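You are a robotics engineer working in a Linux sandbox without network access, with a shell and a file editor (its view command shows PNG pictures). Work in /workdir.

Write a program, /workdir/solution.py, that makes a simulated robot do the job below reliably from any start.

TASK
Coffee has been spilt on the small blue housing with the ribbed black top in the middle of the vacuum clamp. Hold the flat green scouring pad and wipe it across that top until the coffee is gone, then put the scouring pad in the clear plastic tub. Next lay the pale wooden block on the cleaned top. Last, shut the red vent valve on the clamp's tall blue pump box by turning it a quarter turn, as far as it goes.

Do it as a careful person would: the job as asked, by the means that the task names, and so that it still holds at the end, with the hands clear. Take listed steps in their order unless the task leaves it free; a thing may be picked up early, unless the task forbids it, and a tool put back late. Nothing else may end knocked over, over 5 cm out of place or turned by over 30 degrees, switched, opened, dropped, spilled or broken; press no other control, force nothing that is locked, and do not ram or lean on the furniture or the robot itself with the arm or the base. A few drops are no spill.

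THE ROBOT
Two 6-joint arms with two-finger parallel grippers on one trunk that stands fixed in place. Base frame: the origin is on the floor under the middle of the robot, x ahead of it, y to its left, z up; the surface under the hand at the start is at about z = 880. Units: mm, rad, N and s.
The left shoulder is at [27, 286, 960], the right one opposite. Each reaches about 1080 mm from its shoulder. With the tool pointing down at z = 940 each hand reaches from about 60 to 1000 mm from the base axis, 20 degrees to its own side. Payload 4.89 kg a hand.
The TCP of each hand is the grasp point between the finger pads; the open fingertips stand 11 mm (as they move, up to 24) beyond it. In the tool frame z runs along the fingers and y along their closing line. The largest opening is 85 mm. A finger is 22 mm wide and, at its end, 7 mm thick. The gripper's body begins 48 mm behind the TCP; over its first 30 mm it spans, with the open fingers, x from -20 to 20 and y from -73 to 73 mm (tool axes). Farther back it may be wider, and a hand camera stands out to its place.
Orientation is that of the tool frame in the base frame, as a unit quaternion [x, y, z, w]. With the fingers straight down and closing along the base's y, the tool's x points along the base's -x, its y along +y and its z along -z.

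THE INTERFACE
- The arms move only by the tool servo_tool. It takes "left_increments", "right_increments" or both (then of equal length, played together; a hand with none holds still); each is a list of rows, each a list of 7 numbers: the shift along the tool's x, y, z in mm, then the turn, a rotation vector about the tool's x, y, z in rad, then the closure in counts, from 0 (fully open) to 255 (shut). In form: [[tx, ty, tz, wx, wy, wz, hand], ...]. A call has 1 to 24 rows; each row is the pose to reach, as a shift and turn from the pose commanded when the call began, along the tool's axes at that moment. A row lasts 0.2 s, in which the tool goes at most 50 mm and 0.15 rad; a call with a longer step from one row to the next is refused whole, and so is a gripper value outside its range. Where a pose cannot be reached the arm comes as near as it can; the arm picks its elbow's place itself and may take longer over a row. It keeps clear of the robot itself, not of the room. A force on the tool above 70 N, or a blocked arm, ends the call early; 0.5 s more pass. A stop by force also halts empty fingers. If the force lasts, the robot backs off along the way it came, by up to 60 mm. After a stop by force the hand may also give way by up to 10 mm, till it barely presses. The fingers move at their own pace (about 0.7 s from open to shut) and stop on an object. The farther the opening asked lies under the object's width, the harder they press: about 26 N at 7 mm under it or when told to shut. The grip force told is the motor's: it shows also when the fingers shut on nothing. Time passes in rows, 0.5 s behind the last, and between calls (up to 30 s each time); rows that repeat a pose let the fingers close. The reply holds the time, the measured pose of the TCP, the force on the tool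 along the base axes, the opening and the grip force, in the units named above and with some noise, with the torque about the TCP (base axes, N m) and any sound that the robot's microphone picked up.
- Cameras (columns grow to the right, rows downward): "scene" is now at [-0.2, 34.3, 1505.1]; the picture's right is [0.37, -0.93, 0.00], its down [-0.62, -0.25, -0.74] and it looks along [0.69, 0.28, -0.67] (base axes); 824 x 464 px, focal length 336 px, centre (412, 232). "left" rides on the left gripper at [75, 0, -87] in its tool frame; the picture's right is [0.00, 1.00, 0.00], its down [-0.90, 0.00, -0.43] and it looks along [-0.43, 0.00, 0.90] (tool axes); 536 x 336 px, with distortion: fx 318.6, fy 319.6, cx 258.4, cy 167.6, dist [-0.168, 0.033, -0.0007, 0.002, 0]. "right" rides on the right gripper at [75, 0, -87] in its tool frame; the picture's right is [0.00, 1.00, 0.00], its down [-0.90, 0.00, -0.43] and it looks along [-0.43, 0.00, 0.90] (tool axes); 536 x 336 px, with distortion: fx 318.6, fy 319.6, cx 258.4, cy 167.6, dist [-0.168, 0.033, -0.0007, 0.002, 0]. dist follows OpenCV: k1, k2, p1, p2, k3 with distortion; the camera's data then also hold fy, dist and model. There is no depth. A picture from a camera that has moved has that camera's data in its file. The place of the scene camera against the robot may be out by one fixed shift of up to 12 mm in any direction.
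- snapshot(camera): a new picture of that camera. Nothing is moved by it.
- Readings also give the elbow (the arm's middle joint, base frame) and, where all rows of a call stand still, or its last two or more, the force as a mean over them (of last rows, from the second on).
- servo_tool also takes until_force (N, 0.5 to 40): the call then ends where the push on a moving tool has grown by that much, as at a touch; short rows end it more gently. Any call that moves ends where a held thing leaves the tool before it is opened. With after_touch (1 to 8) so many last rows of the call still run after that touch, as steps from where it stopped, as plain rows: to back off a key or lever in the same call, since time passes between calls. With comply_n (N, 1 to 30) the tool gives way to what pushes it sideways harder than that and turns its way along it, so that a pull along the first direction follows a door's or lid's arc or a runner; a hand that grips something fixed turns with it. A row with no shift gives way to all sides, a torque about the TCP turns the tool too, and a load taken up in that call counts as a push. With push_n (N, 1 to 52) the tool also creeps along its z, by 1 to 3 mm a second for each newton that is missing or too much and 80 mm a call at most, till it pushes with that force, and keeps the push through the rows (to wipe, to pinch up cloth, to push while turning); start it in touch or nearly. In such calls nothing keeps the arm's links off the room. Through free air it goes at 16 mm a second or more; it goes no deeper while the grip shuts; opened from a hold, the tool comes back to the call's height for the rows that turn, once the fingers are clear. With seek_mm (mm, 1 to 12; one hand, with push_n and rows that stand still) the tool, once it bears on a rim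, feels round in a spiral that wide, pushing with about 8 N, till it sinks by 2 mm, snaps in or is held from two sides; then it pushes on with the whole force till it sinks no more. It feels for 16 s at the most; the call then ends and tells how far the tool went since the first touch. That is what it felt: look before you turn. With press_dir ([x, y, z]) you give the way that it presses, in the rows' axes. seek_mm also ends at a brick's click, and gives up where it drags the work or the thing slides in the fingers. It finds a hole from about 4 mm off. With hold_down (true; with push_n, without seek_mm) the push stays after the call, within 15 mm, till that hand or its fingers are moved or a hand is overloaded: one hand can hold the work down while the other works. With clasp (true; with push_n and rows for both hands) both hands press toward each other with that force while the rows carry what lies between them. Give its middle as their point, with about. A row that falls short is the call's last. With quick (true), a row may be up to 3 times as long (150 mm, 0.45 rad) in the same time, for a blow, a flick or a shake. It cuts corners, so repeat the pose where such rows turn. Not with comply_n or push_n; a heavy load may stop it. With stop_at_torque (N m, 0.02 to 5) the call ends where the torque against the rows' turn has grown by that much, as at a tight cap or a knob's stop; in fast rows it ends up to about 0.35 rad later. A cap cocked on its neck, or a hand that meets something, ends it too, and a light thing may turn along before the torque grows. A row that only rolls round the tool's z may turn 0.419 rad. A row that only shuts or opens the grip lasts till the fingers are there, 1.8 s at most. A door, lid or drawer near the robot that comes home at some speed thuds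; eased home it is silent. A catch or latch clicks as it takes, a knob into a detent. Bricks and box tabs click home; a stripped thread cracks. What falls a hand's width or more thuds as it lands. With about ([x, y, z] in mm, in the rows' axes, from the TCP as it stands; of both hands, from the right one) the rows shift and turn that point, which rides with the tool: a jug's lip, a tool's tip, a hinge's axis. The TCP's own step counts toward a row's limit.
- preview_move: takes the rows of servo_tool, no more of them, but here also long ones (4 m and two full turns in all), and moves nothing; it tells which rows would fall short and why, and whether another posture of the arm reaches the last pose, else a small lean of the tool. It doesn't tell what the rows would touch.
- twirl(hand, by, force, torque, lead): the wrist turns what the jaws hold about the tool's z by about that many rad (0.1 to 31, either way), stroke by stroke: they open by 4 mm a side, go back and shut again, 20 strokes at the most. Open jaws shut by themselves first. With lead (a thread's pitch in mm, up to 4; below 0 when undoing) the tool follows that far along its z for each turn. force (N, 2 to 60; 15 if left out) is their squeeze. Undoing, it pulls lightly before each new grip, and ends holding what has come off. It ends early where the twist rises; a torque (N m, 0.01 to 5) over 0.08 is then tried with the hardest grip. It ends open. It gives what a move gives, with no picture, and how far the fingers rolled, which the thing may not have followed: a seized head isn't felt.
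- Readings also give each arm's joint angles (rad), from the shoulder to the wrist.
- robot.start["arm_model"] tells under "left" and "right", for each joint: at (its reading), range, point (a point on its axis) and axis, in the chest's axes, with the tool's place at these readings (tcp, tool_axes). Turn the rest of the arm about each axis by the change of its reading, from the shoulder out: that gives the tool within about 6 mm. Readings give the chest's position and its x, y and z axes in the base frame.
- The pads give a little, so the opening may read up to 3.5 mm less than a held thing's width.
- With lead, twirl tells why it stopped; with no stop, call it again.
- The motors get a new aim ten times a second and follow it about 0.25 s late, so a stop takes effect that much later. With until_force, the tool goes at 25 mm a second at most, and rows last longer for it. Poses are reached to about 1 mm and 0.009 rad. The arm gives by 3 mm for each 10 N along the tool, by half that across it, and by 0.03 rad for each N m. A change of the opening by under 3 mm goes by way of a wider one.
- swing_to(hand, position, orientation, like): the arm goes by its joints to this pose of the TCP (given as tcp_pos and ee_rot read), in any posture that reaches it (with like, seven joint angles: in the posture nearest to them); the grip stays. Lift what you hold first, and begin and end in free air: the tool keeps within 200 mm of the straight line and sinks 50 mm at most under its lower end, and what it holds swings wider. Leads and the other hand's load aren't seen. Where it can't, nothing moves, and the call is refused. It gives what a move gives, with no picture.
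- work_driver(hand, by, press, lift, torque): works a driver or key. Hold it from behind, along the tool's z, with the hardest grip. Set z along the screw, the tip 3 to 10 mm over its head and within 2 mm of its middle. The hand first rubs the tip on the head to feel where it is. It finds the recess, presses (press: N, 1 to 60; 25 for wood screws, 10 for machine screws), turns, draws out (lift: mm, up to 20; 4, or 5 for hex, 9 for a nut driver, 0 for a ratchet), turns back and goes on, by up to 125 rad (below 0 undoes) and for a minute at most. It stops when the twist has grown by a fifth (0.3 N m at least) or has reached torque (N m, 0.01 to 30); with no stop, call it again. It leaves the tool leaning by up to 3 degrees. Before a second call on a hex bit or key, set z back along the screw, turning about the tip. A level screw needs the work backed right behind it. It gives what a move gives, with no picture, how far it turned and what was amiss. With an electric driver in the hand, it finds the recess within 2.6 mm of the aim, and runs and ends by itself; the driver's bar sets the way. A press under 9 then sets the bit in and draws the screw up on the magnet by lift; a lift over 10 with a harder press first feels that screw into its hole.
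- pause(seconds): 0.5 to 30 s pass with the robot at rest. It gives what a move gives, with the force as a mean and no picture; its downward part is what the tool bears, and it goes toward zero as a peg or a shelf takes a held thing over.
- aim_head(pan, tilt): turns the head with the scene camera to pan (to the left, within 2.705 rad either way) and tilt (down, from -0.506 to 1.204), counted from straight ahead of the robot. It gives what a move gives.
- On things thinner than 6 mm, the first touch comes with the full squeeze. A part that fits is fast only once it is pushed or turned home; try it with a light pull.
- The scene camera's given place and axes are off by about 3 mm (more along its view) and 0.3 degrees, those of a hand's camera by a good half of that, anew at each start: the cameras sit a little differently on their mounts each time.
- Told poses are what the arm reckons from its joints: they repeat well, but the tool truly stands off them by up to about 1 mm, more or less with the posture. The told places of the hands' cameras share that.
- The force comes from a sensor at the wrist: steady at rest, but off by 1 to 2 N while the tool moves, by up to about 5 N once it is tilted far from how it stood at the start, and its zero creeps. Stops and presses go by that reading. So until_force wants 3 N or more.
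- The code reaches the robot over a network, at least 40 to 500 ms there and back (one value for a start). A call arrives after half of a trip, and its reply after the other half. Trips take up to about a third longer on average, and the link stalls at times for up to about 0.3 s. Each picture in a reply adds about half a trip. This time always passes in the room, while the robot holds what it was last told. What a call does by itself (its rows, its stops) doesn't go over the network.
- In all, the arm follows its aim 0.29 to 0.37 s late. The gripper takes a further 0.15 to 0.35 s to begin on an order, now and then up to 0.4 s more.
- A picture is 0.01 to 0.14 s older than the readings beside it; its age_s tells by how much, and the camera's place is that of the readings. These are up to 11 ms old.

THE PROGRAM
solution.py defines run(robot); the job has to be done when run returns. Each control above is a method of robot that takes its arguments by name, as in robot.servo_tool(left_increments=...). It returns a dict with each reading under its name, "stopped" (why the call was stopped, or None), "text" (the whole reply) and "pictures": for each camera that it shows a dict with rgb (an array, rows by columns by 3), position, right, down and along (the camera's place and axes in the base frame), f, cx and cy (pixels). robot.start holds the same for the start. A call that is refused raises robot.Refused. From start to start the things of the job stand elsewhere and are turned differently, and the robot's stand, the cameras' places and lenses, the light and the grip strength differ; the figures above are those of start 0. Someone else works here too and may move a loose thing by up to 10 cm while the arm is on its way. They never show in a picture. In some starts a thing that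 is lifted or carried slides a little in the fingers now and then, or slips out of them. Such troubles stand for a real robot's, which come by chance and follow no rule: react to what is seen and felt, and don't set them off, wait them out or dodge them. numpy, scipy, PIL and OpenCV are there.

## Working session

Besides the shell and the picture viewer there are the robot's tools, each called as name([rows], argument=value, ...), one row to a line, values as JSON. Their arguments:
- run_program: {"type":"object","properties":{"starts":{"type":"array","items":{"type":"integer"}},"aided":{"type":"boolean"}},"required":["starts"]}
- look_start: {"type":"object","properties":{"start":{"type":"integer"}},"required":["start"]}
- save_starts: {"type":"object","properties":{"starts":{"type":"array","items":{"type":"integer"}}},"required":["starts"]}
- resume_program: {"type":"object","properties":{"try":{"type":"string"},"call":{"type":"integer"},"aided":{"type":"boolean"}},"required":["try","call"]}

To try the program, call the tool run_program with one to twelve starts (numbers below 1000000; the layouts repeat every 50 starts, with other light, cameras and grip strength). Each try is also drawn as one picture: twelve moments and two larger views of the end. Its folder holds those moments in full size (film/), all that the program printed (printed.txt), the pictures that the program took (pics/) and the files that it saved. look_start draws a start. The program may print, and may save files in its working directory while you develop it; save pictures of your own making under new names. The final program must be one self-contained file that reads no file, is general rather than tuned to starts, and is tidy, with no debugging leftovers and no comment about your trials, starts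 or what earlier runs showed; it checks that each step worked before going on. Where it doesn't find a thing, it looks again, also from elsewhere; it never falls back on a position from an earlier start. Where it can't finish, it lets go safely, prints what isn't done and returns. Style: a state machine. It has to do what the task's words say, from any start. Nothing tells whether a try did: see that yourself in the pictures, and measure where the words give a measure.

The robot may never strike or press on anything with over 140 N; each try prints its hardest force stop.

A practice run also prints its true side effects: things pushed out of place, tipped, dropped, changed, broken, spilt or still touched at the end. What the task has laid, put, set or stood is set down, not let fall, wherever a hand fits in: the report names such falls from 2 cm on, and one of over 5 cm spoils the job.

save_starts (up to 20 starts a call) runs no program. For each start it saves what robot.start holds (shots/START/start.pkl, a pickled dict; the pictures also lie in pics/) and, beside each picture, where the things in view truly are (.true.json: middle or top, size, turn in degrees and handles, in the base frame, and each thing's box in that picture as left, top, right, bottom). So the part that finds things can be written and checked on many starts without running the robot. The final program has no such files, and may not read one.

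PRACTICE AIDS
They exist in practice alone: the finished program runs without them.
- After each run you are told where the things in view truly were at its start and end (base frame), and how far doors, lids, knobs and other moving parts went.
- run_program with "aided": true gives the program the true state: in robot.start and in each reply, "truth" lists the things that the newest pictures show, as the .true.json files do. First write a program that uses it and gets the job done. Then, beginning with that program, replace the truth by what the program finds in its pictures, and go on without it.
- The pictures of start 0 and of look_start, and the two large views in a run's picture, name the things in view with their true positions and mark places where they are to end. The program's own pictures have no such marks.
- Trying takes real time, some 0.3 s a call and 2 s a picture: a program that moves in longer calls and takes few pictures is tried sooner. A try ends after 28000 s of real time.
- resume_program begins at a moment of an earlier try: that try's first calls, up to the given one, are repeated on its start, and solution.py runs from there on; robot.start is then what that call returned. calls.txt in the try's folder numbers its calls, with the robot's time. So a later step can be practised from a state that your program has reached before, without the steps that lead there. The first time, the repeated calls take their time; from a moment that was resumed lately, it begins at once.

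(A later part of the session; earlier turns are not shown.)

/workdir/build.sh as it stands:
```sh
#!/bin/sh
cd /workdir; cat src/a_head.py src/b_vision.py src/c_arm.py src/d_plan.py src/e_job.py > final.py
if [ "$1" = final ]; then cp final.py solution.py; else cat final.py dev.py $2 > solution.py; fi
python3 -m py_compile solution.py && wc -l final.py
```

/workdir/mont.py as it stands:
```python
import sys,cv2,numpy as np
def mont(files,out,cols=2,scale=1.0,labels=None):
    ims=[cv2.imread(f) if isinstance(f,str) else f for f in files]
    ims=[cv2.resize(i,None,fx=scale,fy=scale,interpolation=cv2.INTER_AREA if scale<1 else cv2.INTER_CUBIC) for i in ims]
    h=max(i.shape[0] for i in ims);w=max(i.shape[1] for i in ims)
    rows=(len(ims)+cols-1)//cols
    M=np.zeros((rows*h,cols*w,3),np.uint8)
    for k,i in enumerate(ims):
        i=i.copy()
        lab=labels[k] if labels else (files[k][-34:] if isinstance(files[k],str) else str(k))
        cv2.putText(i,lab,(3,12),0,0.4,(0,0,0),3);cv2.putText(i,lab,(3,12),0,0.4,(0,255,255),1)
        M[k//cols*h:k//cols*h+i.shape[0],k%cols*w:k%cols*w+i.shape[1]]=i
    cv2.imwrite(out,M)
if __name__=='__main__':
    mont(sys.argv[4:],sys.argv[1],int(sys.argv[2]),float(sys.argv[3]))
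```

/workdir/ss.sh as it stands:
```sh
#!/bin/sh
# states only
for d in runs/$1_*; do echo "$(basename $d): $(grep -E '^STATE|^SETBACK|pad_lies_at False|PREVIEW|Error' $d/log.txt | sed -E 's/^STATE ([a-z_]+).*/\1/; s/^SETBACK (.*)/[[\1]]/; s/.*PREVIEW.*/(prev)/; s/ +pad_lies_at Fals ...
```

run_program(starts=[100,103,104,105,106,108,110,111,112,113,114,115], aided=true)

```text
start 100: the program ran to its end; ended at 280 s after 115 calls; force stops 0; side effects: none; picture: runs/030_start100/film.png
truly, at the start (base frame, mm): scouring pad middle [460.0, 170.0, 885.0], turned 171.0 degrees; plastic drip tub middle [365.0, 391.0, 905.0], turned -28.0 degrees; pine offcut middle [774.0, 148.0, 898.0], turned -127.0 degrees; vacuum clamp pod top [508.0, -160.0, 965.0], turned -90.0 degrees; vacuum clamp vent valve middle [773.0, -210.0, 1061.0], turned to 90.0 degrees (shut 0.0, open 90.0); vacuum clamp switch middle [333.0, -80.0, 916.0], slid to 0.0 (shut 0.0, open 14.0)
truly, at the end (base frame, mm): scouring pad middle [356.0, 397.0, 912.0], turned 156.0 degrees; plastic drip tub middle [368.0, 395.0, 905.0], turned -26.0 degrees; pine offcut middle [509.0, -160.0, 983.0], turned 0.0 degrees; vacuum clamp pod top [508.0, -160.0, 965.0], turned -90.0 degrees; vacuum clamp vent valve middle [773.0, -210.0, 1061.0], turned to -0.0 degrees (shut 0.0, open 90.0); bare fibreboard door middle [508.0, -674.0, 925.0], turned -88.0 degrees; bare fibreboard door middle [508.0, -672.0, 907.0], turned -89.0 degrees; bare fibreboard door middle [508.0, -670.0, 889.0], turned -90.0 degrees
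truly, parts that move: vacuum clamp vent valve turns from 0 (shut) to 90 (open) degrees: 90 at the start, -0 to 90 on the way, -0 at the end; vacuum clamp switch slides from 0 (shut) to 14 (open) mm: 0 at the start, 0 to 0 on the way, 0 at the end; cabinet hinge arm turns from 0 (shut) to 100 (open) degrees: -0 at the start, -0 to -0 on the way, -0 at the end; cabinet hinge arm turns from 0 (shut) to 100 (open) degrees: -0 at the start, -0 to -0 on the way, -0 at the end; cabinet hinge arm turns from 0 (shut) to 100 (open) degrees: -0 at the start, -0 to -0 on the way, -0 at the end; cabinet hinge arm turns from 0 (shut) to 100 (open) degrees: -0 at the start, -0 to -0 on the way, -0 at the end; cabinet hinge arm turns from 0 (shut) to 100 (open) degrees: -0 at the start, -0 to -0 on the way, -0 at the end; cabinet hinge arm turns from 0 (shut) to 100 (open) degrees: -0 at the start, -0 to -0 on the way, -0 at the end
The job is done.

start 103: the program ran to its end; ended at 218 s after 109 calls; force stops 0; side effects: none; picture: runs/030_start103/film.png
truly, at the start (base frame, mm): scouring pad middle [398.0, 178.0, 885.0], turned 24.0 degrees; plastic drip tub middle [607.0, 329.0, 905.0], turned -167.0 degrees; pine offcut middle [759.0, 52.0, 898.0], turned -3.0 degrees; vacuum clamp pod top [558.0, -210.0, 965.0], turned -90.0 degrees; vacuum clamp vent valve middle [823.0, -260.0, 1061.0], turned to 90.0 degrees (shut 0.0, open 90.0); vacuum clamp switch middle [383.0, -130.0, 916.0], slid to 0.0 (shut 0.0, open 14.0)
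truly, at the end (base frame, mm): scouring pad middle [590.0, 324.0, 914.0], turned 13.0 degrees; plastic drip tub middle [608.0, 329.0, 905.0], turned -167.0 degrees; pine offcut middle [558.0, -211.0, 983.0], turned 0.0 degrees; vacuum clamp pod top [558.0, -210.0, 965.0], turned -90.0 degrees; vacuum clamp vent valve middle [823.0, -260.0, 1061.0], turned to -0.0 degrees (shut 0.0, open 90.0); bare fibreboard door middle [558.0, -724.0, 925.0], turned -88.0 degrees
truly, parts that move: vacuum clamp vent valve turns from 0 (shut) to 90 (open) degrees: 90 at the start, -0 to 90 on the way, -0 at the end; vacuum clamp switch slides from 0 (shut) to 14 (open) mm: 0 at the start, 0 to 0 on the way, 0 at the end; cabinet hinge arm turns from 0 (shut) to 100 (open) degrees: -0 at the start, -0 to -0 on the way, -0 at the end; cabinet hinge arm turns from 0 (shut) to 100 (open) degrees: -0 at the start, -0 to -0 on the way, -0 at the end; cabinet hinge arm turns from 0 (shut) to 100 (open) degrees: -0 at the start, -0 to -0 on the way, -0 at the end; cabinet hinge arm turns from 0 (shut) to 100 (open) degrees: -0 at the start, -0 to -0 on the way, -0 at the end; cabinet hinge arm turns from 0 (shut) to 100 (open) degrees: -0 at the start, -0 to -0 on the way, -0 at the end; cabinet hinge arm turns from 0 (shut) to 100 (open) degrees: -0 at the start, -0 to -0 on the way, -0 at the end
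The job is done.

start 104: the program ran to its end; ended at 280 s after 155 calls; force stops 0; side effects: scouring pad was let fall 4 cm into its place; picture: runs/030_start104/film.png
truly, at the start (base frame, mm): scouring pad middle [320.0, 163.0, 885.0], turned 90.0 degrees; plastic drip tub middle [572.0, 186.0, 905.0], turned 155.0 degrees; pine offcut middle [417.0, 50.0, 898.0], turned 87.0 degrees; vacuum clamp pod top [508.0, -260.0, 965.0], turned -90.0 degrees; vacuum clamp vent valve middle [773.0, -310.0, 1061.0], turned to 90.0 degrees (shut 0.0, open 90.0); vacuum clamp switch middle [333.0, -180.0, 916.0], slid to 0.0 (shut 0.0, open 14.0)
truly, at the end (base frame, mm): scouring pad middle [572.0, 188.0, 907.0], turned 158.0 degrees; plastic drip tub middle [575.0, 188.0, 905.0], turned 158.0 degrees; pine offcut middle [510.0, -260.0, 983.0], turned -180.0 degrees; vacuum clamp pod top [508.0, -260.0, 965.0], turned -90.0 degrees; vacuum clamp vent valve middle [773.0, -310.0, 1061.0], turned to 0.1 degrees (shut 0.0, open 90.0)
truly, parts that move: vacuum clamp vent valve turns from 0 (shut) to 90 (open) degrees: 90 at the start, -0 to 90 on the way, 0.1 at the end; vacuum clamp switch slides from 0 (shut) to 14 (open) mm: 0 at the start, 0 to 0 on the way, 0 at the end; cabinet hinge arm turns from 0 (shut) to 100 (open) degrees: -0 at the start, -0 to -0 on the way, -0 at the end; cabinet hinge arm turns from 0 (shut) to 100 (open) degrees: -0 at the start, -0 to -0 on the way, -0 at the end; cabinet hinge arm turns from 0 (shut) to 100 (open) degrees: -0 at the start, -0 to -0 on the way, -0 at the end; cabinet hinge arm turns from 0 (shut) to 100 (open) degrees: -0 at the start, -0 to -0 on the way, -0 at the end; cabinet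 hinge arm turns from 0 (shut) to 100 (open) degrees: -0 at the start, -0 to -0 on the way, -0 at the end; cabinet hinge arm turns from 0 (shut) to 100 (open) degrees: -0 at the start, -0 to -0 on the way, -0 at the end
The job is done.

start 105: the program ran to its end; ended at 304 s after 159 calls; force stops 0; side effects: none; picture: runs/030_start105/film.png
truly, at the start (base frame, mm): scouring pad middle [432.0, 87.0, 885.0], turned 103.0 degrees; plastic drip tub middle [507.0, 293.0, 905.0], turned 179.0 degrees; pine offcut middle [796.0, 58.0, 898.0], turned 94.0 degrees; vacuum clamp pod top [508.0, -160.0, 965.0], turned -90.0 degrees; vacuum clamp vent valve middle [773.0, -210.0, 1061.0], turned to 90.0 degrees (shut 0.0, open 90.0); vacuum clamp switch middle [333.0, -80.0, 916.0], slid to 0.0 (shut 0.0, open 14.0)
truly, at the end (base frame, mm): scouring pad middle [504.0, 295.0, 907.0], turned -180.0 degrees; plastic drip tub middle [507.0, 295.0, 905.0], turned -180.0 degrees; pine offcut middle [509.0, -159.0, 983.0], turned 0.0 degrees; vacuum clamp pod top [508.0, -160.0, 965.0], turned -90.0 degrees; vacuum clamp vent valve middle [773.0, -210.0, 1061.0], turned to -0.0 degrees (shut 0.0, open 90.0); bare fibreboard door middle [508.0, -674.0, 925.0], turned -88.0 degrees; bare fibreboard door middle [508.0, -672.0, 907.0], turned -89.0 degrees; bare fibreboard door middle [508.0, -670.0, 889.0], turned -90.0 degrees
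truly, parts that move: vacuum clamp vent valve turns from 0 (shut) to 90 (open) degrees: 90 at the start, -0 to 90 on the way, -0 at the end; vacuum clamp switch slides from 0 (shut) to 14 (open) mm: 0 at the start, 0 to 0 on the way, 0 at the end; cabinet hinge arm turns from 0 (shut) to 100 (open) degrees: -0 at the start, -0 to -0 on the way, -0 at the end; cabinet hinge arm turns from 0 (shut) to 100 (open) degrees: -0 at the start, -0 to -0 on the way, -0 at the end; cabinet hinge arm turns from 0 (shut) to 100 (open) degrees: -0 at the start, -0 to -0 on the way, -0 at the end; cabinet hinge arm turns from 0 (shut) to 100 (open) degrees: -0 at the start, -0 to -0 on the way, -0 at the end; cabinet hinge arm turns from 0 (shut) to 100 (open) degrees: -0 at the start, -0 to -0 on the way, -0 at the end; cabinet hinge arm turns from 0 (shut) to 100 (open) degrees: -0 at the start, -0 to -0 on the way, -0 at the end
The job is done.

start 106: the program ran to its end; ended at 298 s after 143 calls; force stops 0; side effects: none; picture: runs/030_start106/film.png
truly, at the start (base frame, mm): scouring pad middle [318.0, 317.0, 885.0], turned -63.0 degrees; plastic drip tub middle [543.0, 349.0, 905.0], turned 180.0 degrees; pine offcut middle [516.0, 96.0, 898.0], turned 143.0 degrees; vacuum clamp pod top [458.0, -160.0, 965.0], turned -90.0 degrees; vacuum clamp vent valve middle [723.0, -210.0, 1061.0], turned to 90.0 degrees (shut 0.0, open 90.0); vacuum clamp switch middle [283.0, -80.0, 916.0], slid to 0.0 (shut 0.0, open 14.0)
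truly, at the end (base frame, mm): scouring pad middle [579.0, 443.0, 912.0], turned -3.0 degrees; plastic drip tub middle [570.0, 447.0, 905.0], turned 180.0 degrees; pine offcut middle [456.0, -159.0, 983.0], turned -180.0 degrees; vacuum clamp pod top [458.0, -160.0, 965.0], turned -90.0 degrees; vacuum clamp vent valve middle [723.0, -210.0, 1061.0], turned to 0.1 degrees (shut 0.0, open 90.0); bare fibreboard door middle [458.0, -674.0, 925.0], turned -88.0 degrees; bare fibreboard door middle [458.0, -672.0, 907.0], turned -89.0 degrees; bare fibreboard door middle [458.0, -670.0, 889.0], turned -90.0 degrees; cabinet hinge arm middle [712.0, 349.0, 904.0], turned to -0.0 degrees (shut 0.0, open 100.0)
truly, parts that move: vacuum clamp vent valve turns from 0 (shut) to 90 (open) degrees: 90 at the start, -0 to 90 on the way, 0.1 at the end; vacuum clamp switch slides from 0 (shut) to 14 (open) mm: 0 at the start, 0 to 0 on the way, 0 at the end; cabinet hinge arm turns from 0 (shut) to 100 (open) degrees: -0 at the start, -0 to -0 on the way, -0 at the end; cabinet hinge arm turns from 0 (shut) to 100 (open) degrees: -0 at the start, -0 to -0 on the way, -0 at the end; cabinet hinge arm turns from 0 (shut) to 100 (open) degrees: -0 at the start, -0 to -0 on the way, -0 at the end; cabinet hinge arm turns from 0 (shut) to 100 (open) degrees: -0 at the start, -0 to -0 on the way, -0 at the end; cabinet hinge arm turns from 0 (shut) to 100 (open) degrees: -0 at the start, -0 to -0 on the way, -0 at the end; cabinet hinge arm turns from 0 (shut) to 100 (open) degrees: -0 at the start, -0 to -0 on the way, -0 at the end
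The job is done.

start 108: the program ran to its end; ended at 249 s after 120 calls; force stops 0; side effects: none; picture: runs/030_start108/film.png
truly, at the start (base frame, mm): scouring pad middle [394.0, 156.0, 885.0], turned 57.0 degrees; plastic drip tub middle [645.0, 320.0, 905.0], turned 178.0 degrees; pine offcut middle [550.0, 66.0, 898.0], turned 65.0 degrees; vacuum clamp pod top [558.0, -160.0, 965.0], turned -90.0 degrees; vacuum clamp vent valve middle [823.0, -210.0, 1061.0], turned to 90.0 degrees (shut 0.0, open 90.0); vacuum clamp switch middle [383.0, -80.0, 916.0], slid to 0.0 (shut 0.0, open 14.0)
truly, at the end (base frame, mm): scouring pad middle [631.0, 319.0, 913.0], turned -1.0 degrees; plastic drip tub middle [647.0, 319.0, 905.0], turned 178.0 degrees; pine offcut middle [557.0, -162.0, 983.0], turned 180.0 degrees; vacuum clamp pod top [558.0, -160.0, 965.0], turned -90.0 degrees; vacuum clamp vent valve middle [823.0, -210.0, 1061.0], turned to -0.0 degrees (shut 0.0, open 90.0); bare fibreboard door middle [558.0, -674.0, 925.0], turned -88.0 degrees; bare fibreboard door middle [558.0, -672.0, 907.0], turned -89.0 degrees
truly, parts that move: vacuum clamp vent valve turns from 0 (shut) to 90 (open) degrees: 90 at the start, -0 to 90 on the way, -0 at the end; vacuum clamp switch slides from 0 (shut) to 14 (open) mm: 0 at the start, 0 to 0 on the way, 0 at the end; cabinet hinge arm turns from 0 (shut) to 100 (open) degrees: -0 at the start, -0 to -0 on the way, -0 at the end; cabinet hinge arm turns from 0 (shut) to 100 (open) degrees: -0 at the start, -0 to -0 on the way, -0 at the end; cabinet hinge arm turns from 0 (shut) to 100 (open) degrees: -0 at the start, -0 to -0 on the way, -0 at the end; cabinet hinge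 arm turns from 0 (shut) to 100 (open) degrees: -0 at the start, -0 to -0 on the way, -0 at the end; cabinet hinge arm turns from 0 (shut) to 100 (open) degrees: -0 at the start, -0 to -0 on the way, -0 at the end; cabinet hinge arm turns from 0 (shut) to 100 (open) degrees: -0 at the start, -0 to -0 on the way, -0 at the end
lay_block: it slipped out of the left hand
The job is done.

start 110: the program ran to its end; ended at 225 s after 110 calls; force stops 0; side effects: none; picture: runs/030_start110/film.png
truly, at the start (base frame, mm): scouring pad middle [412.0, 103.0, 885.0], turned -61.0 degrees; plastic drip tub middle [488.0, 481.0, 905.0], turned -65.0 degrees; pine offcut middle [773.0, 57.0, 898.0], turned 115.0 degrees; vacuum clamp pod top [558.0, -160.0, 965.0], turned -90.0 degrees; vacuum clamp vent valve middle [823.0, -210.0, 1061.0], turned to 90.0 degrees (shut 0.0, open 90.0); vacuum clamp switch middle [383.0, -80.0, 916.0], slid to 0.0 (shut 0.0, open 14.0)
truly, at the end (base frame, mm): scouring pad middle [488.0, 490.0, 912.0], turned -59.0 degrees; plastic drip tub middle [495.0, 484.0, 905.0], turned -62.0 degrees; pine offcut middle [558.0, -160.0, 983.0], turned 180.0 degrees; vacuum clamp pod top [558.0, -160.0, 965.0], turned -90.0 degrees; vacuum clamp vent valve middle [823.0, -210.0, 1061.0], turned to -0.0 degrees (shut 0.0, open 90.0); bare fibreboard door middle [558.0, -674.0, 925.0], turned -88.0 degrees; bare fibreboard door middle [558.0, -672.0, 907.0], turned -89.0 degrees
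truly, parts that move: vacuum clamp vent valve turns from 0 (shut) to 90 (open) degrees: 90 at the start, 0 to 90 on the way, -0 at the end; vacuum clamp switch slides from 0 (shut) to 14 (open) mm: 0 at the start, 0 to 0 on the way, 0 at the end; cabinet hinge arm turns from 0 (shut) to 100 (open) degrees: -0 at the start, -0 to -0 on the way, -0 at the end; cabinet hinge arm turns from 0 (shut) to 100 (open) degrees: -0 at the start, -0 to -0 on the way, -0 at the end; cabinet hinge arm turns from 0 (shut) to 100 (open) degrees: -0 at the start, -0 to -0 on the way, -0 at the end; cabinet hinge arm turns from 0 (shut) to 100 (open) degrees: -0 at the start, -0 to -0 on the way, -0 at the end; cabinet hinge arm turns from 0 (shut) to 100 (open) degrees: -0 at the start, -0 to -0 on the way, -0 at the end; cabinet hinge arm turns from 0 (shut) to 100 (open) degrees: -0 at the start, -0 to -0 on the way, -0 at the end
The job is done.

start 111: the program ran to its end; ended at 249 s after 118 calls; force stops 0; side effects: none; picture: runs/030_start111/film.png
truly, at the start (base frame, mm): scouring pad middle [346.0, 114.0, 885.0], turned -35.0 degrees; plastic drip tub middle [533.0, 530.0, 905.0], turned 20.0 degrees; pine offcut middle [527.0, 117.0, 898.0], turned 115.0 degrees; vacuum clamp pod top [508.0, -210.0, 965.0], turned -90.0 degrees; vacuum clamp vent valve middle [773.0, -260.0, 1061.0], turned to 90.0 degrees (shut 0.0, open 90.0); vacuum clamp switch middle [333.0, -130.0, 916.0], slid to 0.0 (shut 0.0, open 14.0)
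truly, at the end (base frame, mm): scouring pad middle [526.0, 527.0, 912.0], turned 24.0 degrees; plastic drip tub middle [532.0, 533.0, 905.0], turned 21.0 degrees; pine offcut middle [506.0, -210.0, 983.0], turned -180.0 degrees; vacuum clamp pod top [508.0, -210.0, 965.0], turned -90.0 degrees; vacuum clamp vent valve middle [773.0, -260.0, 1061.0], turned to -0.0 degrees (shut 0.0, open 90.0); bare fibreboard door middle [508.0, -724.0, 925.0], turned -88.0 degrees; bare fibreboard door middle [508.0, -722.0, 907.0], turned -89.0 degrees
truly, parts that move: vacuum clamp vent valve turns from 0 (shut) to 90 (open) degrees: 90 at the start, -0 to 90 on the way, -0 at the end; vacuum clamp switch slides from 0 (shut) to 14 (open) mm: 0 at the start, 0 to 0 on the way, 0 at the end; cabinet hinge arm turns from 0 (shut) to 100 (open) degrees: -0 at the start, -0 to -0 on the way, -0 at the end; cabinet hinge arm turns from 0 (shut) to 100 (open) degrees: -0 at the start, -0 to -0 on the way, -0 at the end; cabinet hinge arm turns from 0 (shut) to 100 (open) degrees: -0 at the start, -0 to -0 on the way, -0 at the end; cabinet hinge arm turns from 0 (shut) to 100 (open) degrees: -0 at the start, -0 to -0 on the way, -0 at the end; cabinet hinge arm turns from 0 (shut) to 100 (open) degrees: -0 at the start, -0 to -0 on the way, -0 at the end; cabinet hinge arm turns from 0 (shut) to 100 (open) degrees: -0 at the start, -0 to -0 on the way, -0 at the end
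The job is done.

start 112: the program ran to its end; ended at 253 s after 128 calls; force stops 0; side effects: none; picture: runs/030_start112/film.png
truly, at the start (base frame, mm): scouring pad middle [391.0, 111.0, 885.0], turned -103.0 degrees; plastic drip tub middle [426.0, 315.0, 905.0], turned -159.0 degrees; pine offcut middle [790.0, -76.0, 898.0], turned -5.0 degrees; vacuum clamp pod top [458.0, -260.0, 965.0], turned -90.0 degrees; vacuum clamp vent valve middle [723.0, -310.0, 1061.0], turned to 90.0 degrees (shut 0.0, open 90.0); cabinet hinge arm middle [712.0, 249.0, 904.0], turned to -0.0 degrees (shut 0.0, open 100.0); vacuum clamp switch middle [283.0, -180.0, 916.0], slid to 0.0 (shut 0.0, open 14.0); cabinet hinge middle [711.0, 284.0, 891.0], turned -90.0 degrees
truly, at the end (base frame, mm): scouring pad middle [421.0, 315.0, 911.0], turned 22.0 degrees; plastic drip tub middle [425.0, 318.0, 905.0], turned -158.0 degrees; pine offcut middle [458.0, -261.0, 983.0], turned 0.0 degrees; vacuum clamp pod top [458.0, -260.0, 965.0], turned -90.0 degrees; vacuum clamp vent valve middle [723.0, -310.0, 1061.0], turned to -0.0 degrees (shut 0.0, open 90.0); cabinet hinge arm middle [712.0, 350.0, 904.0], turned to -0.0 degrees (shut 0.0, open 100.0); bare fibreboard door middle [458.0, -774.0, 925.0], turned -88.0 degrees; cabinet hinge arm middle [712.0, 249.0, 904.0], turned to -0.0 degrees (shut 0.0, open 100.0)
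truly, parts that move: vacuum clamp vent valve turns from 0 (shut) to 90 (open) degrees: 90 at the start, 0 to 90 on the way, -0 at the end; cabinet hinge arm turns from 0 (shut) to 100 (open) degrees: -0 at the start, -0 to -0 on the way, -0 at the end; vacuum clamp switch slides from 0 (shut) to 14 (open) mm: 0 at the start, 0 to 0 on the way, 0 at the end; cabinet hinge arm turns from 0 (shut) to 100 (open) degrees: -0 at the start, -0 to -0 on the way, -0 at the end; cabinet hinge arm turns from 0 (shut) to 100 (open) degrees: -0 at the start, -0 to -0 on the way, -0 at the end; cabinet hinge arm turns from 0 (shut) to 100 (open) degrees: -0 at the start, -0 to -0 on the way, -0 at the end; cabinet hinge arm turns from 0 (shut) to 100 (open) degrees: -0 at the start, -0 to -0 on the way, -0 at the end; cabinet hinge arm turns from 0 (shut) to 100 (open) degrees: -0 at the start, -0 to -0 on the way, -0 at the end
The job is done.

start 113: the program ran to its end; ended at 240 s after 115 calls; force stops 0; side effects: none; picture: runs/030_start113/film.png
truly, at the start (base frame, mm): scouring pad middle [353.0, 120.0, 885.0], turned -28.0 degrees; plastic drip tub middle [434.0, 543.0, 905.0], turned 22.0 degrees; pine offcut middle [659.0, 100.0, 898.0], turned -45.0 degrees; vacuum clamp pod top [458.0, -210.0, 965.0], turned -90.0 degrees; vacuum clamp vent valve middle [723.0, -260.0, 1061.0], turned to 90.0 degrees (shut 0.0, open 90.0); vacuum clamp switch middle [283.0, -130.0, 916.0], slid to 0.0 (shut 0.0, open 14.0)
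truly, at the end (base frame, mm): scouring pad middle [424.0, 540.0, 912.0], turned 26.0 degrees; plastic drip tub middle [432.0, 547.0, 905.0], turned 23.0 degrees; pine offcut middle [456.0, -210.0, 983.0], turned 0.0 degrees; vacuum clamp pod top [458.0, -210.0, 965.0], turned -90.0 degrees; vacuum clamp vent valve middle [723.0, -260.0, 1061.0], turned to -0.0 degrees (shut 0.0, open 90.0); bare fibreboard door middle [458.0, -724.0, 925.0], turned -88.0 degrees; bare fibreboard door middle [458.0, -722.0, 907.0], turned -89.0 degrees; cabinet hinge arm middle [712.0, 299.0, 904.0], turned to -0.0 degrees (shut 0.0, open 100.0); cabinet hinge arm middle [712.0, 400.0, 904.0], turned to -0.0 degrees (shut 0.0, open 100.0); bare fibreboard door middle [458.0, -720.0, 889.0], turned -90.0 degrees; cabinet hinge middle [711.0, 334.0, 891.0], turned -90.0 degrees
truly, parts that move: vacuum clamp vent valve turns from 0 (shut) to 90 (open) degrees: 90 at the start, -0 to 90 on the way, -0 at the end; vacuum clamp switch slides from 0 (shut) to 14 (open) mm: 0 at the start, 0 to 0 on the way, 0 at the end; cabinet hinge arm turns from 0 (shut) to 100 (open) degrees: -0 at the start, -0 to -0 on the way, -0 at the end; cabinet hinge arm turns from 0 (shut) to 100 (open) degrees: -0 at the start, -0 to -0 on the way, -0 at the end; cabinet hinge arm turns from 0 (shut) to 100 (open) degrees: -0 at the start, -0 to -0 on the way, -0 at the end; cabinet hinge arm turns from 0 (shut) to 100 (open) degrees: -0 at the start, -0 to -0 on the way, -0 at the end; cabinet hinge arm turns from 0 (shut) to 100 (open) degrees: -0 at the start, -0 to -0 on the way, -0 at the end; cabinet hinge arm turns from 0 (shut) to 100 (open) degrees: -0 at the start, -0 to -0 on the way, -0 at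 the end
find_block: stopped in row 22 (left hand): the arm was blocked; the commanded pose is now the measured one
The job is done.

start 114: the program ran to its end; ended at 230 s after 116 calls; force stops 0; side effects: none; picture: runs/030_start114/film.png
truly, at the start (base frame, mm): scouring pad middle [360.0, 191.0, 885.0], turned 74.0 degrees; plastic drip tub middle [371.0, 413.0, 905.0], turned -74.0 degrees; pine offcut middle [543.0, 212.0, 898.0], turned 21.0 degrees; vacuum clamp pod top [458.0, -160.0, 965.0], turned -90.0 degrees; vacuum clamp vent valve middle [723.0, -210.0, 1061.0], turned to 90.0 degrees (shut 0.0, open 90.0); vacuum clamp switch middle [283.0, -80.0, 916.0], slid to 0.0 (shut 0.0, open 14.0)
truly, at the end (base frame, mm): scouring pad middle [375.0, 395.0, 914.0], turned 106.0 degrees; plastic drip tub middle [369.0, 415.0, 905.0], turned -74.0 degrees; pine offcut middle [458.0, -159.0, 983.0], turned 0.0 degrees; vacuum clamp pod top [458.0, -160.0, 965.0], turned -90.0 degrees; vacuum clamp vent valve middle [723.0, -210.0, 1061.0], turned to -0.0 degrees (shut 0.0, open 90.0); bare fibreboard door middle [458.0, -674.0, 925.0], turned -88.0 degrees; bare fibreboard door middle [458.0, -672.0, 907.0], turned -89.0 degrees; bare fibreboard door middle [458.0, -670.0, 889.0], turned -90.0 degrees; cabinet hinge arm middle [711.0, 350.0, 904.0], turned to -0.0 degrees (shut 0.0, open 100.0)
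truly, parts that move: vacuum clamp vent valve turns from 0 (shut) to 90 (open) degrees: 90 at the start, -0 to 90 on the way, -0 at the end; vacuum clamp switch slides from 0 (shut) to 14 (open) mm: 0 at the start, 0 to 0 on the way, 0 at the end; cabinet hinge arm turns from 0 (shut) to 100 (open) degrees: -0 at the start, -0 to -0 on the way, -0 at the end; cabinet hinge arm turns from 0 (shut) to 100 (open) degrees: -0 at the start, -0 to -0 on the way, -0 at the end; cabinet hinge arm turns from 0 (shut) to 100 (open) degrees: -0 at the start, -0 to -0 on the way, -0 at the end; cabinet hinge arm turns from 0 (shut) to 100 (open) degrees: -0 at the start, -0 to -0 on the way, -0 at the end; cabinet hinge arm turns from 0 (shut) to 100 (open) degrees: -0 at the start, -0 to -0 on the way, -0 at the end; cabinet hinge arm turns from 0 (shut) to 100 (open) degrees: -0 at the start, -0 to -0 on the way, -0 at the end
The job is done.

start 115: the program ran to its end; ended at 241 s after 110 calls; force stops 0; side effects: none; picture: runs/030_start115/film.png
truly, at the start (base frame, mm): scouring pad middle [393.0, 240.0, 885.0], turned -26.0 degrees; plastic drip tub middle [512.0, 436.0, 905.0], turned 0.0 degrees; pine offcut middle [651.0, 49.0, 898.0], turned -7.0 degrees; vacuum clamp pod top [558.0, -210.0, 965.0], turned -90.0 degrees; vacuum clamp switch middle [383.0, -130.0, 916.0], slid to 0.0 (shut 0.0, open 14.0)
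truly, at the end (base frame, mm): scouring pad middle [503.0, 437.0, 912.0], turned 4.0 degrees; plastic drip tub middle [512.0, 440.0, 905.0], turned 1.0 degrees; pine offcut middle [558.0, -209.0, 983.0], turned 0.0 degrees; vacuum clamp pod top [558.0, -210.0, 965.0], turned -90.0 degrees; vacuum clamp vent valve middle [823.0, -260.0, 1061.0], turned to 0.0 degrees (shut 0.0, open 90.0); bare fibreboard door middle [558.0, -724.0, 925.0], turned -88.0 degrees
truly, parts that move: vacuum clamp switch slides from 0 (shut) to 14 (open) mm: 0 at the start, 0 to 0 on the way, 0 at the end; vacuum clamp vent valve turns from 0 (shut) to 90 (open) degrees: 90 at the start, -0 to 90 on the way, 0 at the end; cabinet hinge arm turns from 0 (shut) to 100 (open) degrees: -0 at the start, -0 to -0 on the way, -0 at the end; cabinet hinge arm turns from 0 (shut) to 100 (open) degrees: -0 at the start, -0 to -0 on the way, -0 at the end; cabinet hinge arm turns from 0 (shut) to 100 (open) degrees: -0 at the start, -0 to -0 on the way, -0 at the end; cabinet hinge arm turns from 0 (shut) to 100 (open) degrees: -0 at the start, -0 to -0 on the way, -0 at the end; cabinet hinge arm turns from 0 (shut) to 100 (open) degrees: -0 at the start, -0 to -0 on the way, -0 at the end; cabinet hinge arm turns from 0 (shut) to 100 (open) degrees: -0 at the start, -0 to -0 on the way, -0 at the end
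The job is done.
```

```bash
cd /workdir && ./ss.sh 030 && awk '/STATE stow_pad/,/STATE find_block/' runs/030_start104/log.txt | cut -c1-220; echo; awk '/STATE check_tub/,/STATE take_block/' runs/030_start113/log.txt | cut -c1-220
```

```text
030_start100: S T W TUB B check_block V clear_hands 
030_start103: S T W TUB B check_block V clear_hands 
030_start104: S S S T W TUB find_block take_block B check_block V clear_hands 
030_start105: S (moved) nb S S S T W TUB B check_block V clear_hands 
030_start106: S S S T W stow_pad find_tub TUB B check_block V clear_hands 
030_start108: S T W TUB B [[SLIP]] B check_block V clear_hands 
030_start110: S T W TUB B check_block V clear_hands 
030_start111: S T wipe regrip_pad W TUB B check_block V clear_hands 
030_start112: S S T W TUB B check_block V clear_hands 
030_start113: S T W TUB find_block [[Setback stopped in row 22 (left hand): the arm was blocked; the commanded pose is now the measured one]] B check_block V clear_hands 
030_start114: S T W TUB B check_block V clear_hands 
030_start115: S T W TUB B check_block V clear_hands 
STATE stow_pad #92 t159.2
   #94 t165.2 l n24  [563.3, 113.9, 1073.3] F [-0.1, 0.0, 0.2] w 4.3  
   #95 t166.9 l n5  [572.8, 143.4, 1076.5] F [0.2, -0.3, -0.3] w 4.3  
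  #96 snap left pad [576.0, 170.0, 1047.0] y154.0 t53 blk [417.0, 50.0, 898.0] y87.0 t0 tub [572.0, 186.0, 905.0] y155.0 t0
  still_at tub True q0.69 [-0.6 -1.6  0. ]
   #97 t170.6 l n14 {'until_force': 4} [572.9, 143.3, 1010.4] F [0.2, 0.2, 0.7] w 4.3  
  #98 snap scene pad [578.0, 171.0, 978.0] y153.0 t53 blk [417.0, 50.0, 898.0] y87.0 t0 tub [572.0, 186.0, 905.0] y155.0 t0
  locate tub (575.1,188.4,930.0) -24.0 q0.92 ERR [3.1 2.4 0. ]
  locate block None  
   #99 t175.6 l n23 {'until_force': 3} [575.5, 176.7, 976.4] F [1.0, 0.3, 0.9] w 4.3 row 21 (left hand): the force on the tool changed by as much as  
  HELD d50 [ 0.5  4.5 37.5] turn 0.9 cam [-0.5  1.7  3.8] [-0.3 -1.4  0.6]
   #100 t177.3 l n5  [583.4, 186.8, 984.4] F [0.2, -0.1, 1.0] w 40.4  
   #101 t181.8 l n19  [555.0, 124.6, 986.5] F [0.6, 0.6, 0.4] w 40.4  
   #102 t182.9 l n2  [554.2, 110.8, 1031.3] F [0.3, 0.1, 0.9] w 40.4  
STATE check_tub #102 t182.9
   #103 t186.9 r n16  [379.9, -520.3, 1279.6] F [0.2, -0.1, 0.7] w 85.2  
   #105 t190.1 l n8  [594.3, 148.2, 1064.1] F [0.3, -0.3, 0.4] w 84.8  
  #106 snap left pad [572.0, 188.0, 907.0] y158.0 t15 blk [417.0, 50.0, 898.0] y87.0 t0 tub [575.0, 188.0, 905.0] y158.0 t0
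  loose_pad (572.3,189.2,904.5) 158.7 tilt 17 ctr [571. 190. 900.] TRUE [572.0, 188.0, 907.0] y158.0 t15
STATE find_block #106 t190.1

STATE check_tub #74 t151.7
   #75 t155.8 r n16  [380.2, -519.9, 1279.8] F [-0.3, 0.3, 0.0] w 85.1  
   #77 t159.6 l n11  [457.3, 580.3, 1065.2] F [-1.4, -0.6, -1.0] w 85.1  
  #78 snap left pad [424.0, 540.0, 912.0] y26.0 t19 blk [659.0, 100.0, 898.0] y-45.0 t0 tub [432.0, 547.0, 905.0] y23.0 t0
  loose_pad (425.4,539.8,911.1) -154.1 tilt 19 ctr [424. 539. 907.] TRUE [424.0, 540.0, 912.0] y26.0 t19
STATE find_block #78 t159.6
   #80 t165.4 l n22  [697.2, 141.2, 1051.7] F [-2.2, 0.4, -0.6] w 85.1 row 22 (left hand): the arm was blocked; the commanded pose is n 
SETBACK Setback stopped in row 22 (left hand): the arm was blocked; the commanded pose is now the measured one
STATE find_block #80 t165.4
   #82 t166.9 l n2  [698.4, 121.3, 1049.7] F [-1.4, 0.6, -0.5] w 85.1  
  #83 snap left pad [424.0, 540.0, 912.0] y26.0 t19 blk [659.0, 100.0, 898.0] y-45.0 t0 tub [432.0, 547.0, 905.0] y23.0 t0
  locate block (659.8,99.0,916.0) 135.2 q1.00 ERR [ 0.8 -1.   0. ]
STATE take_block #83 t166.9
```

View /workdir/runs/030_start113/film.png

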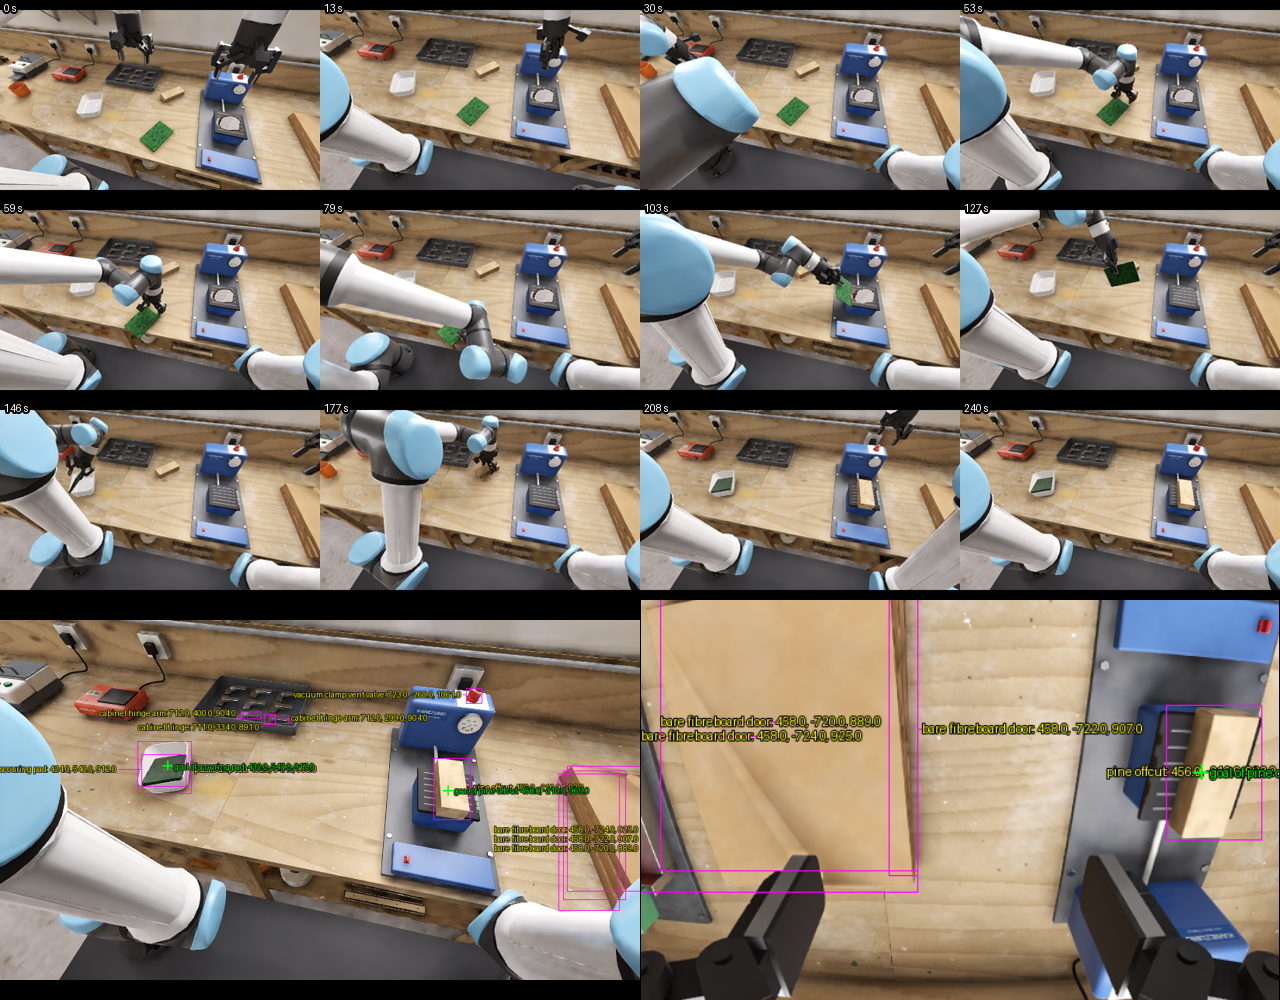

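```bash
cd /workdir && sed -n 77,84p runs/030_start113/calls.txt | cut -c1-900; cat kin.py | head -50; ls runs/030_start104/film; grep -l "was blocked" runs/*/log.txt
```

```text
77 159.6 s servo_tool
78 159.8 s snapshot
79 160.2 s preview_move
80 165.4 s servo_tool
81 165.6 s preview_move
82 166.9 s servo_tool
83 167.0 s snapshot
84 167.5 s preview_move
import numpy as np, pickle, json, cv2
from scipy.spatial.transform import Rotation as Rot
M=pickle.load(open('/workdir/shots/0/start.pkl','rb'))['arm_model']
CH=np.array([0,0,960.])
def fk(h,q):
    m=M[h]; R=np.eye(3); t=np.zeros(3); pts=[];axs=[]
    for i in range(7):
        a=np.array(m['axis'][i]);p=np.array(m['point'][i])
        pts.append(R@p+t+CH);axs.append(R@a)
        if i==2: continue
        Q=Rot.from_rotvec(a/np.linalg.norm(a)*(q[i]-m['at'][i])).as_matrix()
        t=R@(p-Q@p)+t; R=R@Q
    return R@np.array(m['tcp'])+t+CH, R@np.array(m['tool_axes']).T, np.array(pts), np.array(axs)
def ik(h,p,R,q0,it=60):
    q=np.array(q0,float)
    for _ in range(it):
        P,Q,pts,axs=fk(h,q)
        e=np.r_[(p-P)/300,Rot.from_matrix(R@Q.T).as_rotvec()]
        if np.linalg.norm(e)<1e-4: return q
        J=np.vstack([np.cross(axs,P-pts).T/300,axs.T])
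        dq=J.T@np.linalg.solve(J@J.T+1e-4*np.eye(6),e)
        q+=dq*min(1,0.4/np.abs(dq).max())
    return None
def loadpic(f):
    d=json.load(open(f.replace('.png','.json'))); d={k:(np.array(v) if isinstance(v,list) else v) for k,v in d.items()}
    d['rgb']=cv2.imread(f)[:,:,::-1].copy(); return d
def ray(c,u,v):
    if 'dist' in c:
        K=np.array([[c['f'],0,c['cx']],[0,c['fy'],c['cy']],[0,0,1]])
        x,y=cv2.undistortPoints(np.array([[[u,v]]],float),K,np.array(c['dist'],float))[0,0]
    else: x,y=(u-c['cx'])/c['f'],(v-c['cy'])/c['f']
    return c['along']+x*c['right']+y*c['down']
def hit(c,u,v,z):
    d=ray(c,u,v); return c['position']+d*(z-c['position'][2])/d[2]
00_0s.png
01_17s.png
02_37s.png
03_54s.png
04_74s.png
05_92s.png
06_116s.png
07_139s.png
08_171s.png
09_205s.png
10_244s.png
11_280s.png
runs/019_start23/log.txt
runs/019_start6/log.txt
runs/023_start13/log.txt
runs/027_start30/log.txt
runs/030_start113/log.txt
```

```bash
cd /workdir && for d in runs/02[5-8]_* runs/030_*; do awk -v n=$(basename $d) '/STATE stow_pad/{f=1} /STATE check_tub/{f=0} f&&/until_force.: 3/{a=$0} f&&/HELD/{h=$2 " " $3 $4 " " $5 " " $6 " " $7; sub(/.*: 3\}/,"",a); print n, substr(a,1,70), h}' $d/log.txt; done | awk '{print}' | sed -E 's/ +/ /g; s/\(left.* d/ d/' | cut -c1-120
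```

```text
025_start0 [348.5, 394.2, 980.6] F [-0.2, 0.0, -0.6] w 4.5 row 23  d50 [-25.64.5 30.4] turn -5.3
025_start13 [425.0, 536.9, 978.1] F [0.2, -2.3, -1.0] w 4.8 row 24  d50 [-19.44.5 29.9] turn -3.3
026_start14 d75 [0.3 4.5 53.5] turn
026_start14 d75 [0.1 4.5 53.3] turn
026_start14 [380.8, 379.1, 978.9] F [1.2, 3.2, 3.5] w 4.4 row 22  d75 [0.2 4.5 54.4] turn
026_start15 [499.9, 425.4, 985.3] F [0.2, -0.7, -0.4] w 5.2 row 22  d50 [-16.64.5 42.2] turn 7.2
026_start16 [418.2, 401.9, 977.8] F [-3.4, -0.4, 0.8] w 4.4 row 23  d50 [-0.44.5 40.2] turn -0.4
026_start17 [491.4, 358.9, 970.5] F [0.9, -0.9, 0.5] w 4.4 row 23  d50 [1.5 4.5 29.2] turn
026_start18 [483.1, 550.4, 980.1] F [1.3, 0.6, 0.9] w 4.2 row 23  d75 [1.1 4.5 55.3] turn
026_start19 [505.2, 539.1, 979.4] F [-1.1, 1.0, 1.1] w 4.5 row 24  d75 [-1.4.5 55.2] turn 0.1
026_start20 d75 [0.3 4.5 55. ]
026_start21 [571.6, 380.6, 970.4] F [-0.1, -0.2, 1.8] w 4.3 row 24  d50 [1.2 4.5 28.5] turn
026_start22 d75 [0.7 4.5 53.2] turn
026_start22 [360.1, 501.4, 994.3] F [0.3, 1.4, 0.9] w 4.3 row 12  d75 [0.5 4.5 78. ]
026_start24 [512.7, 649.1, 971.2] F [0.6, -0.6, -0.4] w 4.3 row 24  d50 [1.8 4.5 29.8] turn
027_start20 [485.7, 514.8, 980.9] F [-0.3, -1.0, 0.4] w 4.4 row 23  d50 [-6.44.5 41.1] turn 1.7
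027_start25 [524.1, 462.1, 979.6] F [0.7, -0.9, 1.7] w 4.8 row 23  d75 [-0.44.5 55.6] turn 0.0
027_start26 [526.8, 669.8, 970.3] F [-1.5, -1.5, 1.4] w 4.4 row 24  d50 [-0.94.5 29.7] turn 0.0
027_start28 [542.9, 325.9, 981.5] F [1.1, -1.1, 1.4] w 4.4 row 21  d50 [-17.24.5 36.6] turn -1.4
027_start29 [504.4, 468.7, 979.7] F [-1.2, -0.3, 1.1] w 4.4 row 23  d75 [-1.4.5 55.9] turn 0.4
027_start30 [503.8, 566.4, 948.7] F [-0.9, 2.6, -1.2] w 4.3 d75 [1.7 4.5 51.2] turn
027_start31 [523.8, 510.2, 978.9] F [-3.2, -1.4, 2.2] w 4.5 row 24  d75 [-5.14.5 54.3] turn 1.6
027_start32 d75 [-0.4.5 53.4] turn 0.2
027_start32 [523.0, 148.0, 984.1] F [0.9, -0.6, 1.4] w 4.5 row 19  d75 [-0.24.5 61.6] turn 0.1
027_start33 [430.8, 256.0, 971.5] F [0.0, 0.1, 2.8] w 4.3 row 23  d50 [9.8 4.5 26. ]
027_start34 [591.2, 413.1, 988.3] F [-0.6, 1.4, 0.6] w 4.4 row 20  d75 [0.7 4.5 67.4] turn
028_start30 d50 [-0.54.5 28.7] turn 0.0
028_start30 [540.9, 545.1, 974.1] F [-0.3, -2.7, 0.8] w 4.3 row 21  d50 [-1.44.5 32.8] turn -0.3
028_start33 [436.8, 255.7, 966.6] F [1.7, -1.0, 1.8] w 4.3 row 23  d50 [7.3 4.5 27.5] turn
028_start35 [412.9, 357.0, 980.6] F [1.6, -1.0, 0.1] w 4.3 row 23  d75 [0.9 4.5 56.7] turn
028_start37 [489.6, 315.8, 978.8] F [1.4, -1.0, -1.7] w 4.4 row 24  d75 [-6.74.5 54.6] turn 0.1
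028_start38 [548.1, 331.7, 980.1] F [1.8, 0.4, 0.1] w 4.4 row 24  d75 [-0.14.5 56.4] turn 0.7
028_start39 [560.9, 362.4, 980.1] F [-3.7, -0.7, 1.9] w 4.8 row 24  d75 [0. 4.5 55.8] turn
030_start100 [347.3, 394.8, 981.1] F [0.9, 0.0, -0.3] w 4.4 row 24  d50 [-26.54.5 30.2] turn -5.6
030_start103 [570.9, 320.8, 979.6] F [0.9, -1.7, 0.2] w 4.3 row 23  d75 [1.2 4.5 56.1] turn
030_start104 [575.5, 176.7, 976.4] F [1.0, 0.3, 0.9] w 4.3 row 21  d50 [0.5 4.5 37.5] turn
030_start105 [514.2, 290.0, 970.1] F [-1.5, -1.0, -0.5] w 4.4 row 24  d50 [2.1 4.5 30.1] turn
030_start106 [566.9, 440.2, 970.3] F [-0.4, 0.4, -1.1] w 4.3 row 24  d50 [0.6 4.5 28.9] turn
030_start108 [597.4, 319.5, 988.9] F [2.3, -0.3, 2.4] w 4.5 row 24  d75 [0.2 4.5 69.6] turn
030_start110 [490.7, 478.4, 969.4] F [1.3, -1.7, 1.2] w 4.4 row 24  d50 [-0.24.5 27.1] turn 0.3
030_start111 [530.8, 522.8, 975.2] F [2.4, -1.0, 2.9] w 4.4 d50 [-7.94.5 32.4] turn 4.0
030_start112 [429.9, 314.2, 969.7] F [-0.4, -1.7, 3.1] w 4.0 row 24  d50 [-0.94.5 27.5] turn 0.3
030_start113 [425.6, 535.7, 978.0] F [-1.7, 1.2, 1.9] w 4.3 row 24  d50 [-17.74.5 30.5] turn -0.1
030_start114 [364.3, 371.5, 980.3] F [2.2, 0.4, 0.3] w 4.1 row 23  d75 [-18.44.5 56.2] turn -2.0
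030_start115 [500.7, 432.2, 978.0] F [0.6, -1.4, -0.5] w 4.4 row 23  d50 [-19.64.5 29.9] turn -4.3
```

```bash
cd /workdir && cat > e22.py <<'EOF'

def run(robot):
    s = robot.start
    print({k: s[k] for k in s if k.startswith('left')}, s['text'][:300])
    robot.aim_head(pan=0.3, tilt=0.3); robot.snapshot(camera='scene')
    robot.aim_head(pan=1.0, tilt=0.3); robot.snapshot(camera='scene')
EOF
./build.sh dev e22.py; cat runs/030_start113/pics/*078_left.json runs/030_start113/pics/*083_left.json 2>/dev/null | tr -d ' \n' | cut -c1-900; ls runs/030_start113/pics | grep -E "0(7|8|9).*left.json"
```

```text
1498 final.py
088_left.json
```

resume_program(try="030_start113", call=80, aided=true)

```text
start 113: the program ran to its end; ended at 169 s after 4 calls; force stops 0; side effects: none; picture: runs/031_start113/film.png
truly, at the start (base frame, mm): scouring pad middle [353.0, 120.0, 885.0], turned -28.0 degrees; plastic drip tub middle [434.0, 543.0, 905.0], turned 22.0 degrees; pine offcut middle [659.0, 100.0, 898.0], turned -45.0 degrees; vacuum clamp pod top [458.0, -210.0, 965.0], turned -90.0 degrees; vacuum clamp vent valve middle [723.0, -260.0, 1061.0], turned to 90.0 degrees (shut 0.0, open 90.0); vacuum clamp switch middle [283.0, -130.0, 916.0], slid to 0.0 (shut 0.0, open 14.0)
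truly, at the end (base frame, mm): scouring pad middle [424.0, 540.0, 912.0], turned 26.0 degrees; plastic drip tub middle [432.0, 547.0, 905.0], turned 23.0 degrees; pine offcut middle [659.0, 100.0, 898.0], turned -45.0 degrees; vacuum clamp pod top [458.0, -210.0, 965.0], turned -90.0 degrees; cabinet hinge arm middle [712.0, 299.0, 904.0], turned to -0.0 degrees (shut 0.0, open 100.0); cabinet hinge arm middle [783.0, 301.0, 904.0], turned to -0.0 degrees (shut 0.0, open 100.0); cabinet hinge middle [711.0, 334.0, 891.0], turned -90.0 degrees; cabinet hinge middle [783.0, 336.0, 891.0], turned -91.0 degrees; cabinet hinge arm middle [856.0, 300.0, 904.0], turned to -0.0 degrees (shut 0.0, open 100.0); cabinet hinge middle [856.0, 335.0, 891.0], turned -90.0 degrees; cabinet hinge arm middle [712.0, 400.0, 904.0], turned to -0.0 degrees (shut 0.0, open 100.0); cabinet hinge arm middle [784.0, 400.0, 904.0], turned to -0.0 degrees (shut 0.0, open 100.0); hinge tray middle [783.0, 410.0, 900.0], turned -90.0 degrees; cabinet hinge arm middle [855.0, 400.0, 904.0], turned to -0.0 degrees (shut 0.0, open 100.0); cabinet hinge middle [783.0, 435.0, 891.0], turned -89.0 degrees; cabinet hinge middle [856.0, 435.0, 891.0], turned -90.0 degrees
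truly, parts that move: vacuum clamp vent valve turns from 0 (shut) to 90 (open) degrees: 90 at the start, 90 to 90 on the way, 90 at the end; vacuum clamp switch slides from 0 (shut) to 14 (open) mm: 0 at the start, 0 to 0 on the way, 0 at the end; cabinet hinge arm turns from 0 (shut) to 100 (open) degrees: -0 at the start, -0 to -0 on the way, -0 at the end; cabinet hinge arm turns from 0 (shut) to 100 (open) degrees: -0 at the start, -0 to -0 on the way, -0 at the end; cabinet hinge arm turns from 0 (shut) to 100 (open) degrees: -0 at the start, -0 to -0 on the way, -0 at the end; cabinet hinge arm turns from 0 (shut) to 100 (open) degrees: -0 at the start, -0 to -0 on the way, -0 at the end; cabinet hinge arm turns from 0 (shut) to 100 (open) degrees: -0 at the start, -0 to -0 on the way, -0 at the end; cabinet hinge arm turns from 0 (shut) to 100 (open) degrees: -0 at the start, -0 to -0 on the way, -0 at the end
{'left_tcp_pos': [697.2, 141.3, 1051.9], 'left_ee_rot': [-0.262, 0.952, -0.04, -0.15], 'left_wrist_force': [-2.2, 0.4, -0.6], 'left_moment': [-0.04, -0.26, 0.05], 'left_grip_width': 85.1, 'left_finger_force': 0.0, 'left_joint angles': [0.15, 0.602, 0.0, 0.979, 1.335, 1.377, 0.663], 'left_elbow': [296.9, 377.1, 1309.9], "left joints allow a turn about the tool's z of": [3.665, -2.269]} t: 165.4
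left_tcp_pos: [697.2, 141.3, 1051.9]
left_ee_rot: [-0.262, 0.952, -0.04, -0.15]
left_wrist_force: [-2.2, 0.4, -0.6]
left_moment: [-0.04, -0.26, 0.05]
left_grip_width: 85.1
left_finger_force: 0.0
left_joint angles: [0.15, 0.602, 0.0, 0.979, 1.335, 1.377, 0.663]
left_elbow: [296.9, 377.1, 130
```

```bash
cd /workdir && ls runs/031_start113/pics runs/031_start113/film; python3 mont.py pics/m.png 1 1.0 $(ls runs/031_start113/pics/*scene.png | tail -3 | sed -n '1p;3p')
```

```text
runs/031_start113/film:
00_0s.png
01_12s.png
02_30s.png
03_45s.png
04_58s.png
05_79s.png
06_89s.png
07_109s.png
08_127s.png
09_144s.png
10_167s.png
11_169s.png

runs/031_start113/pics:
106_scene.json
106_scene.png
108_scene.json
108_scene.png
```

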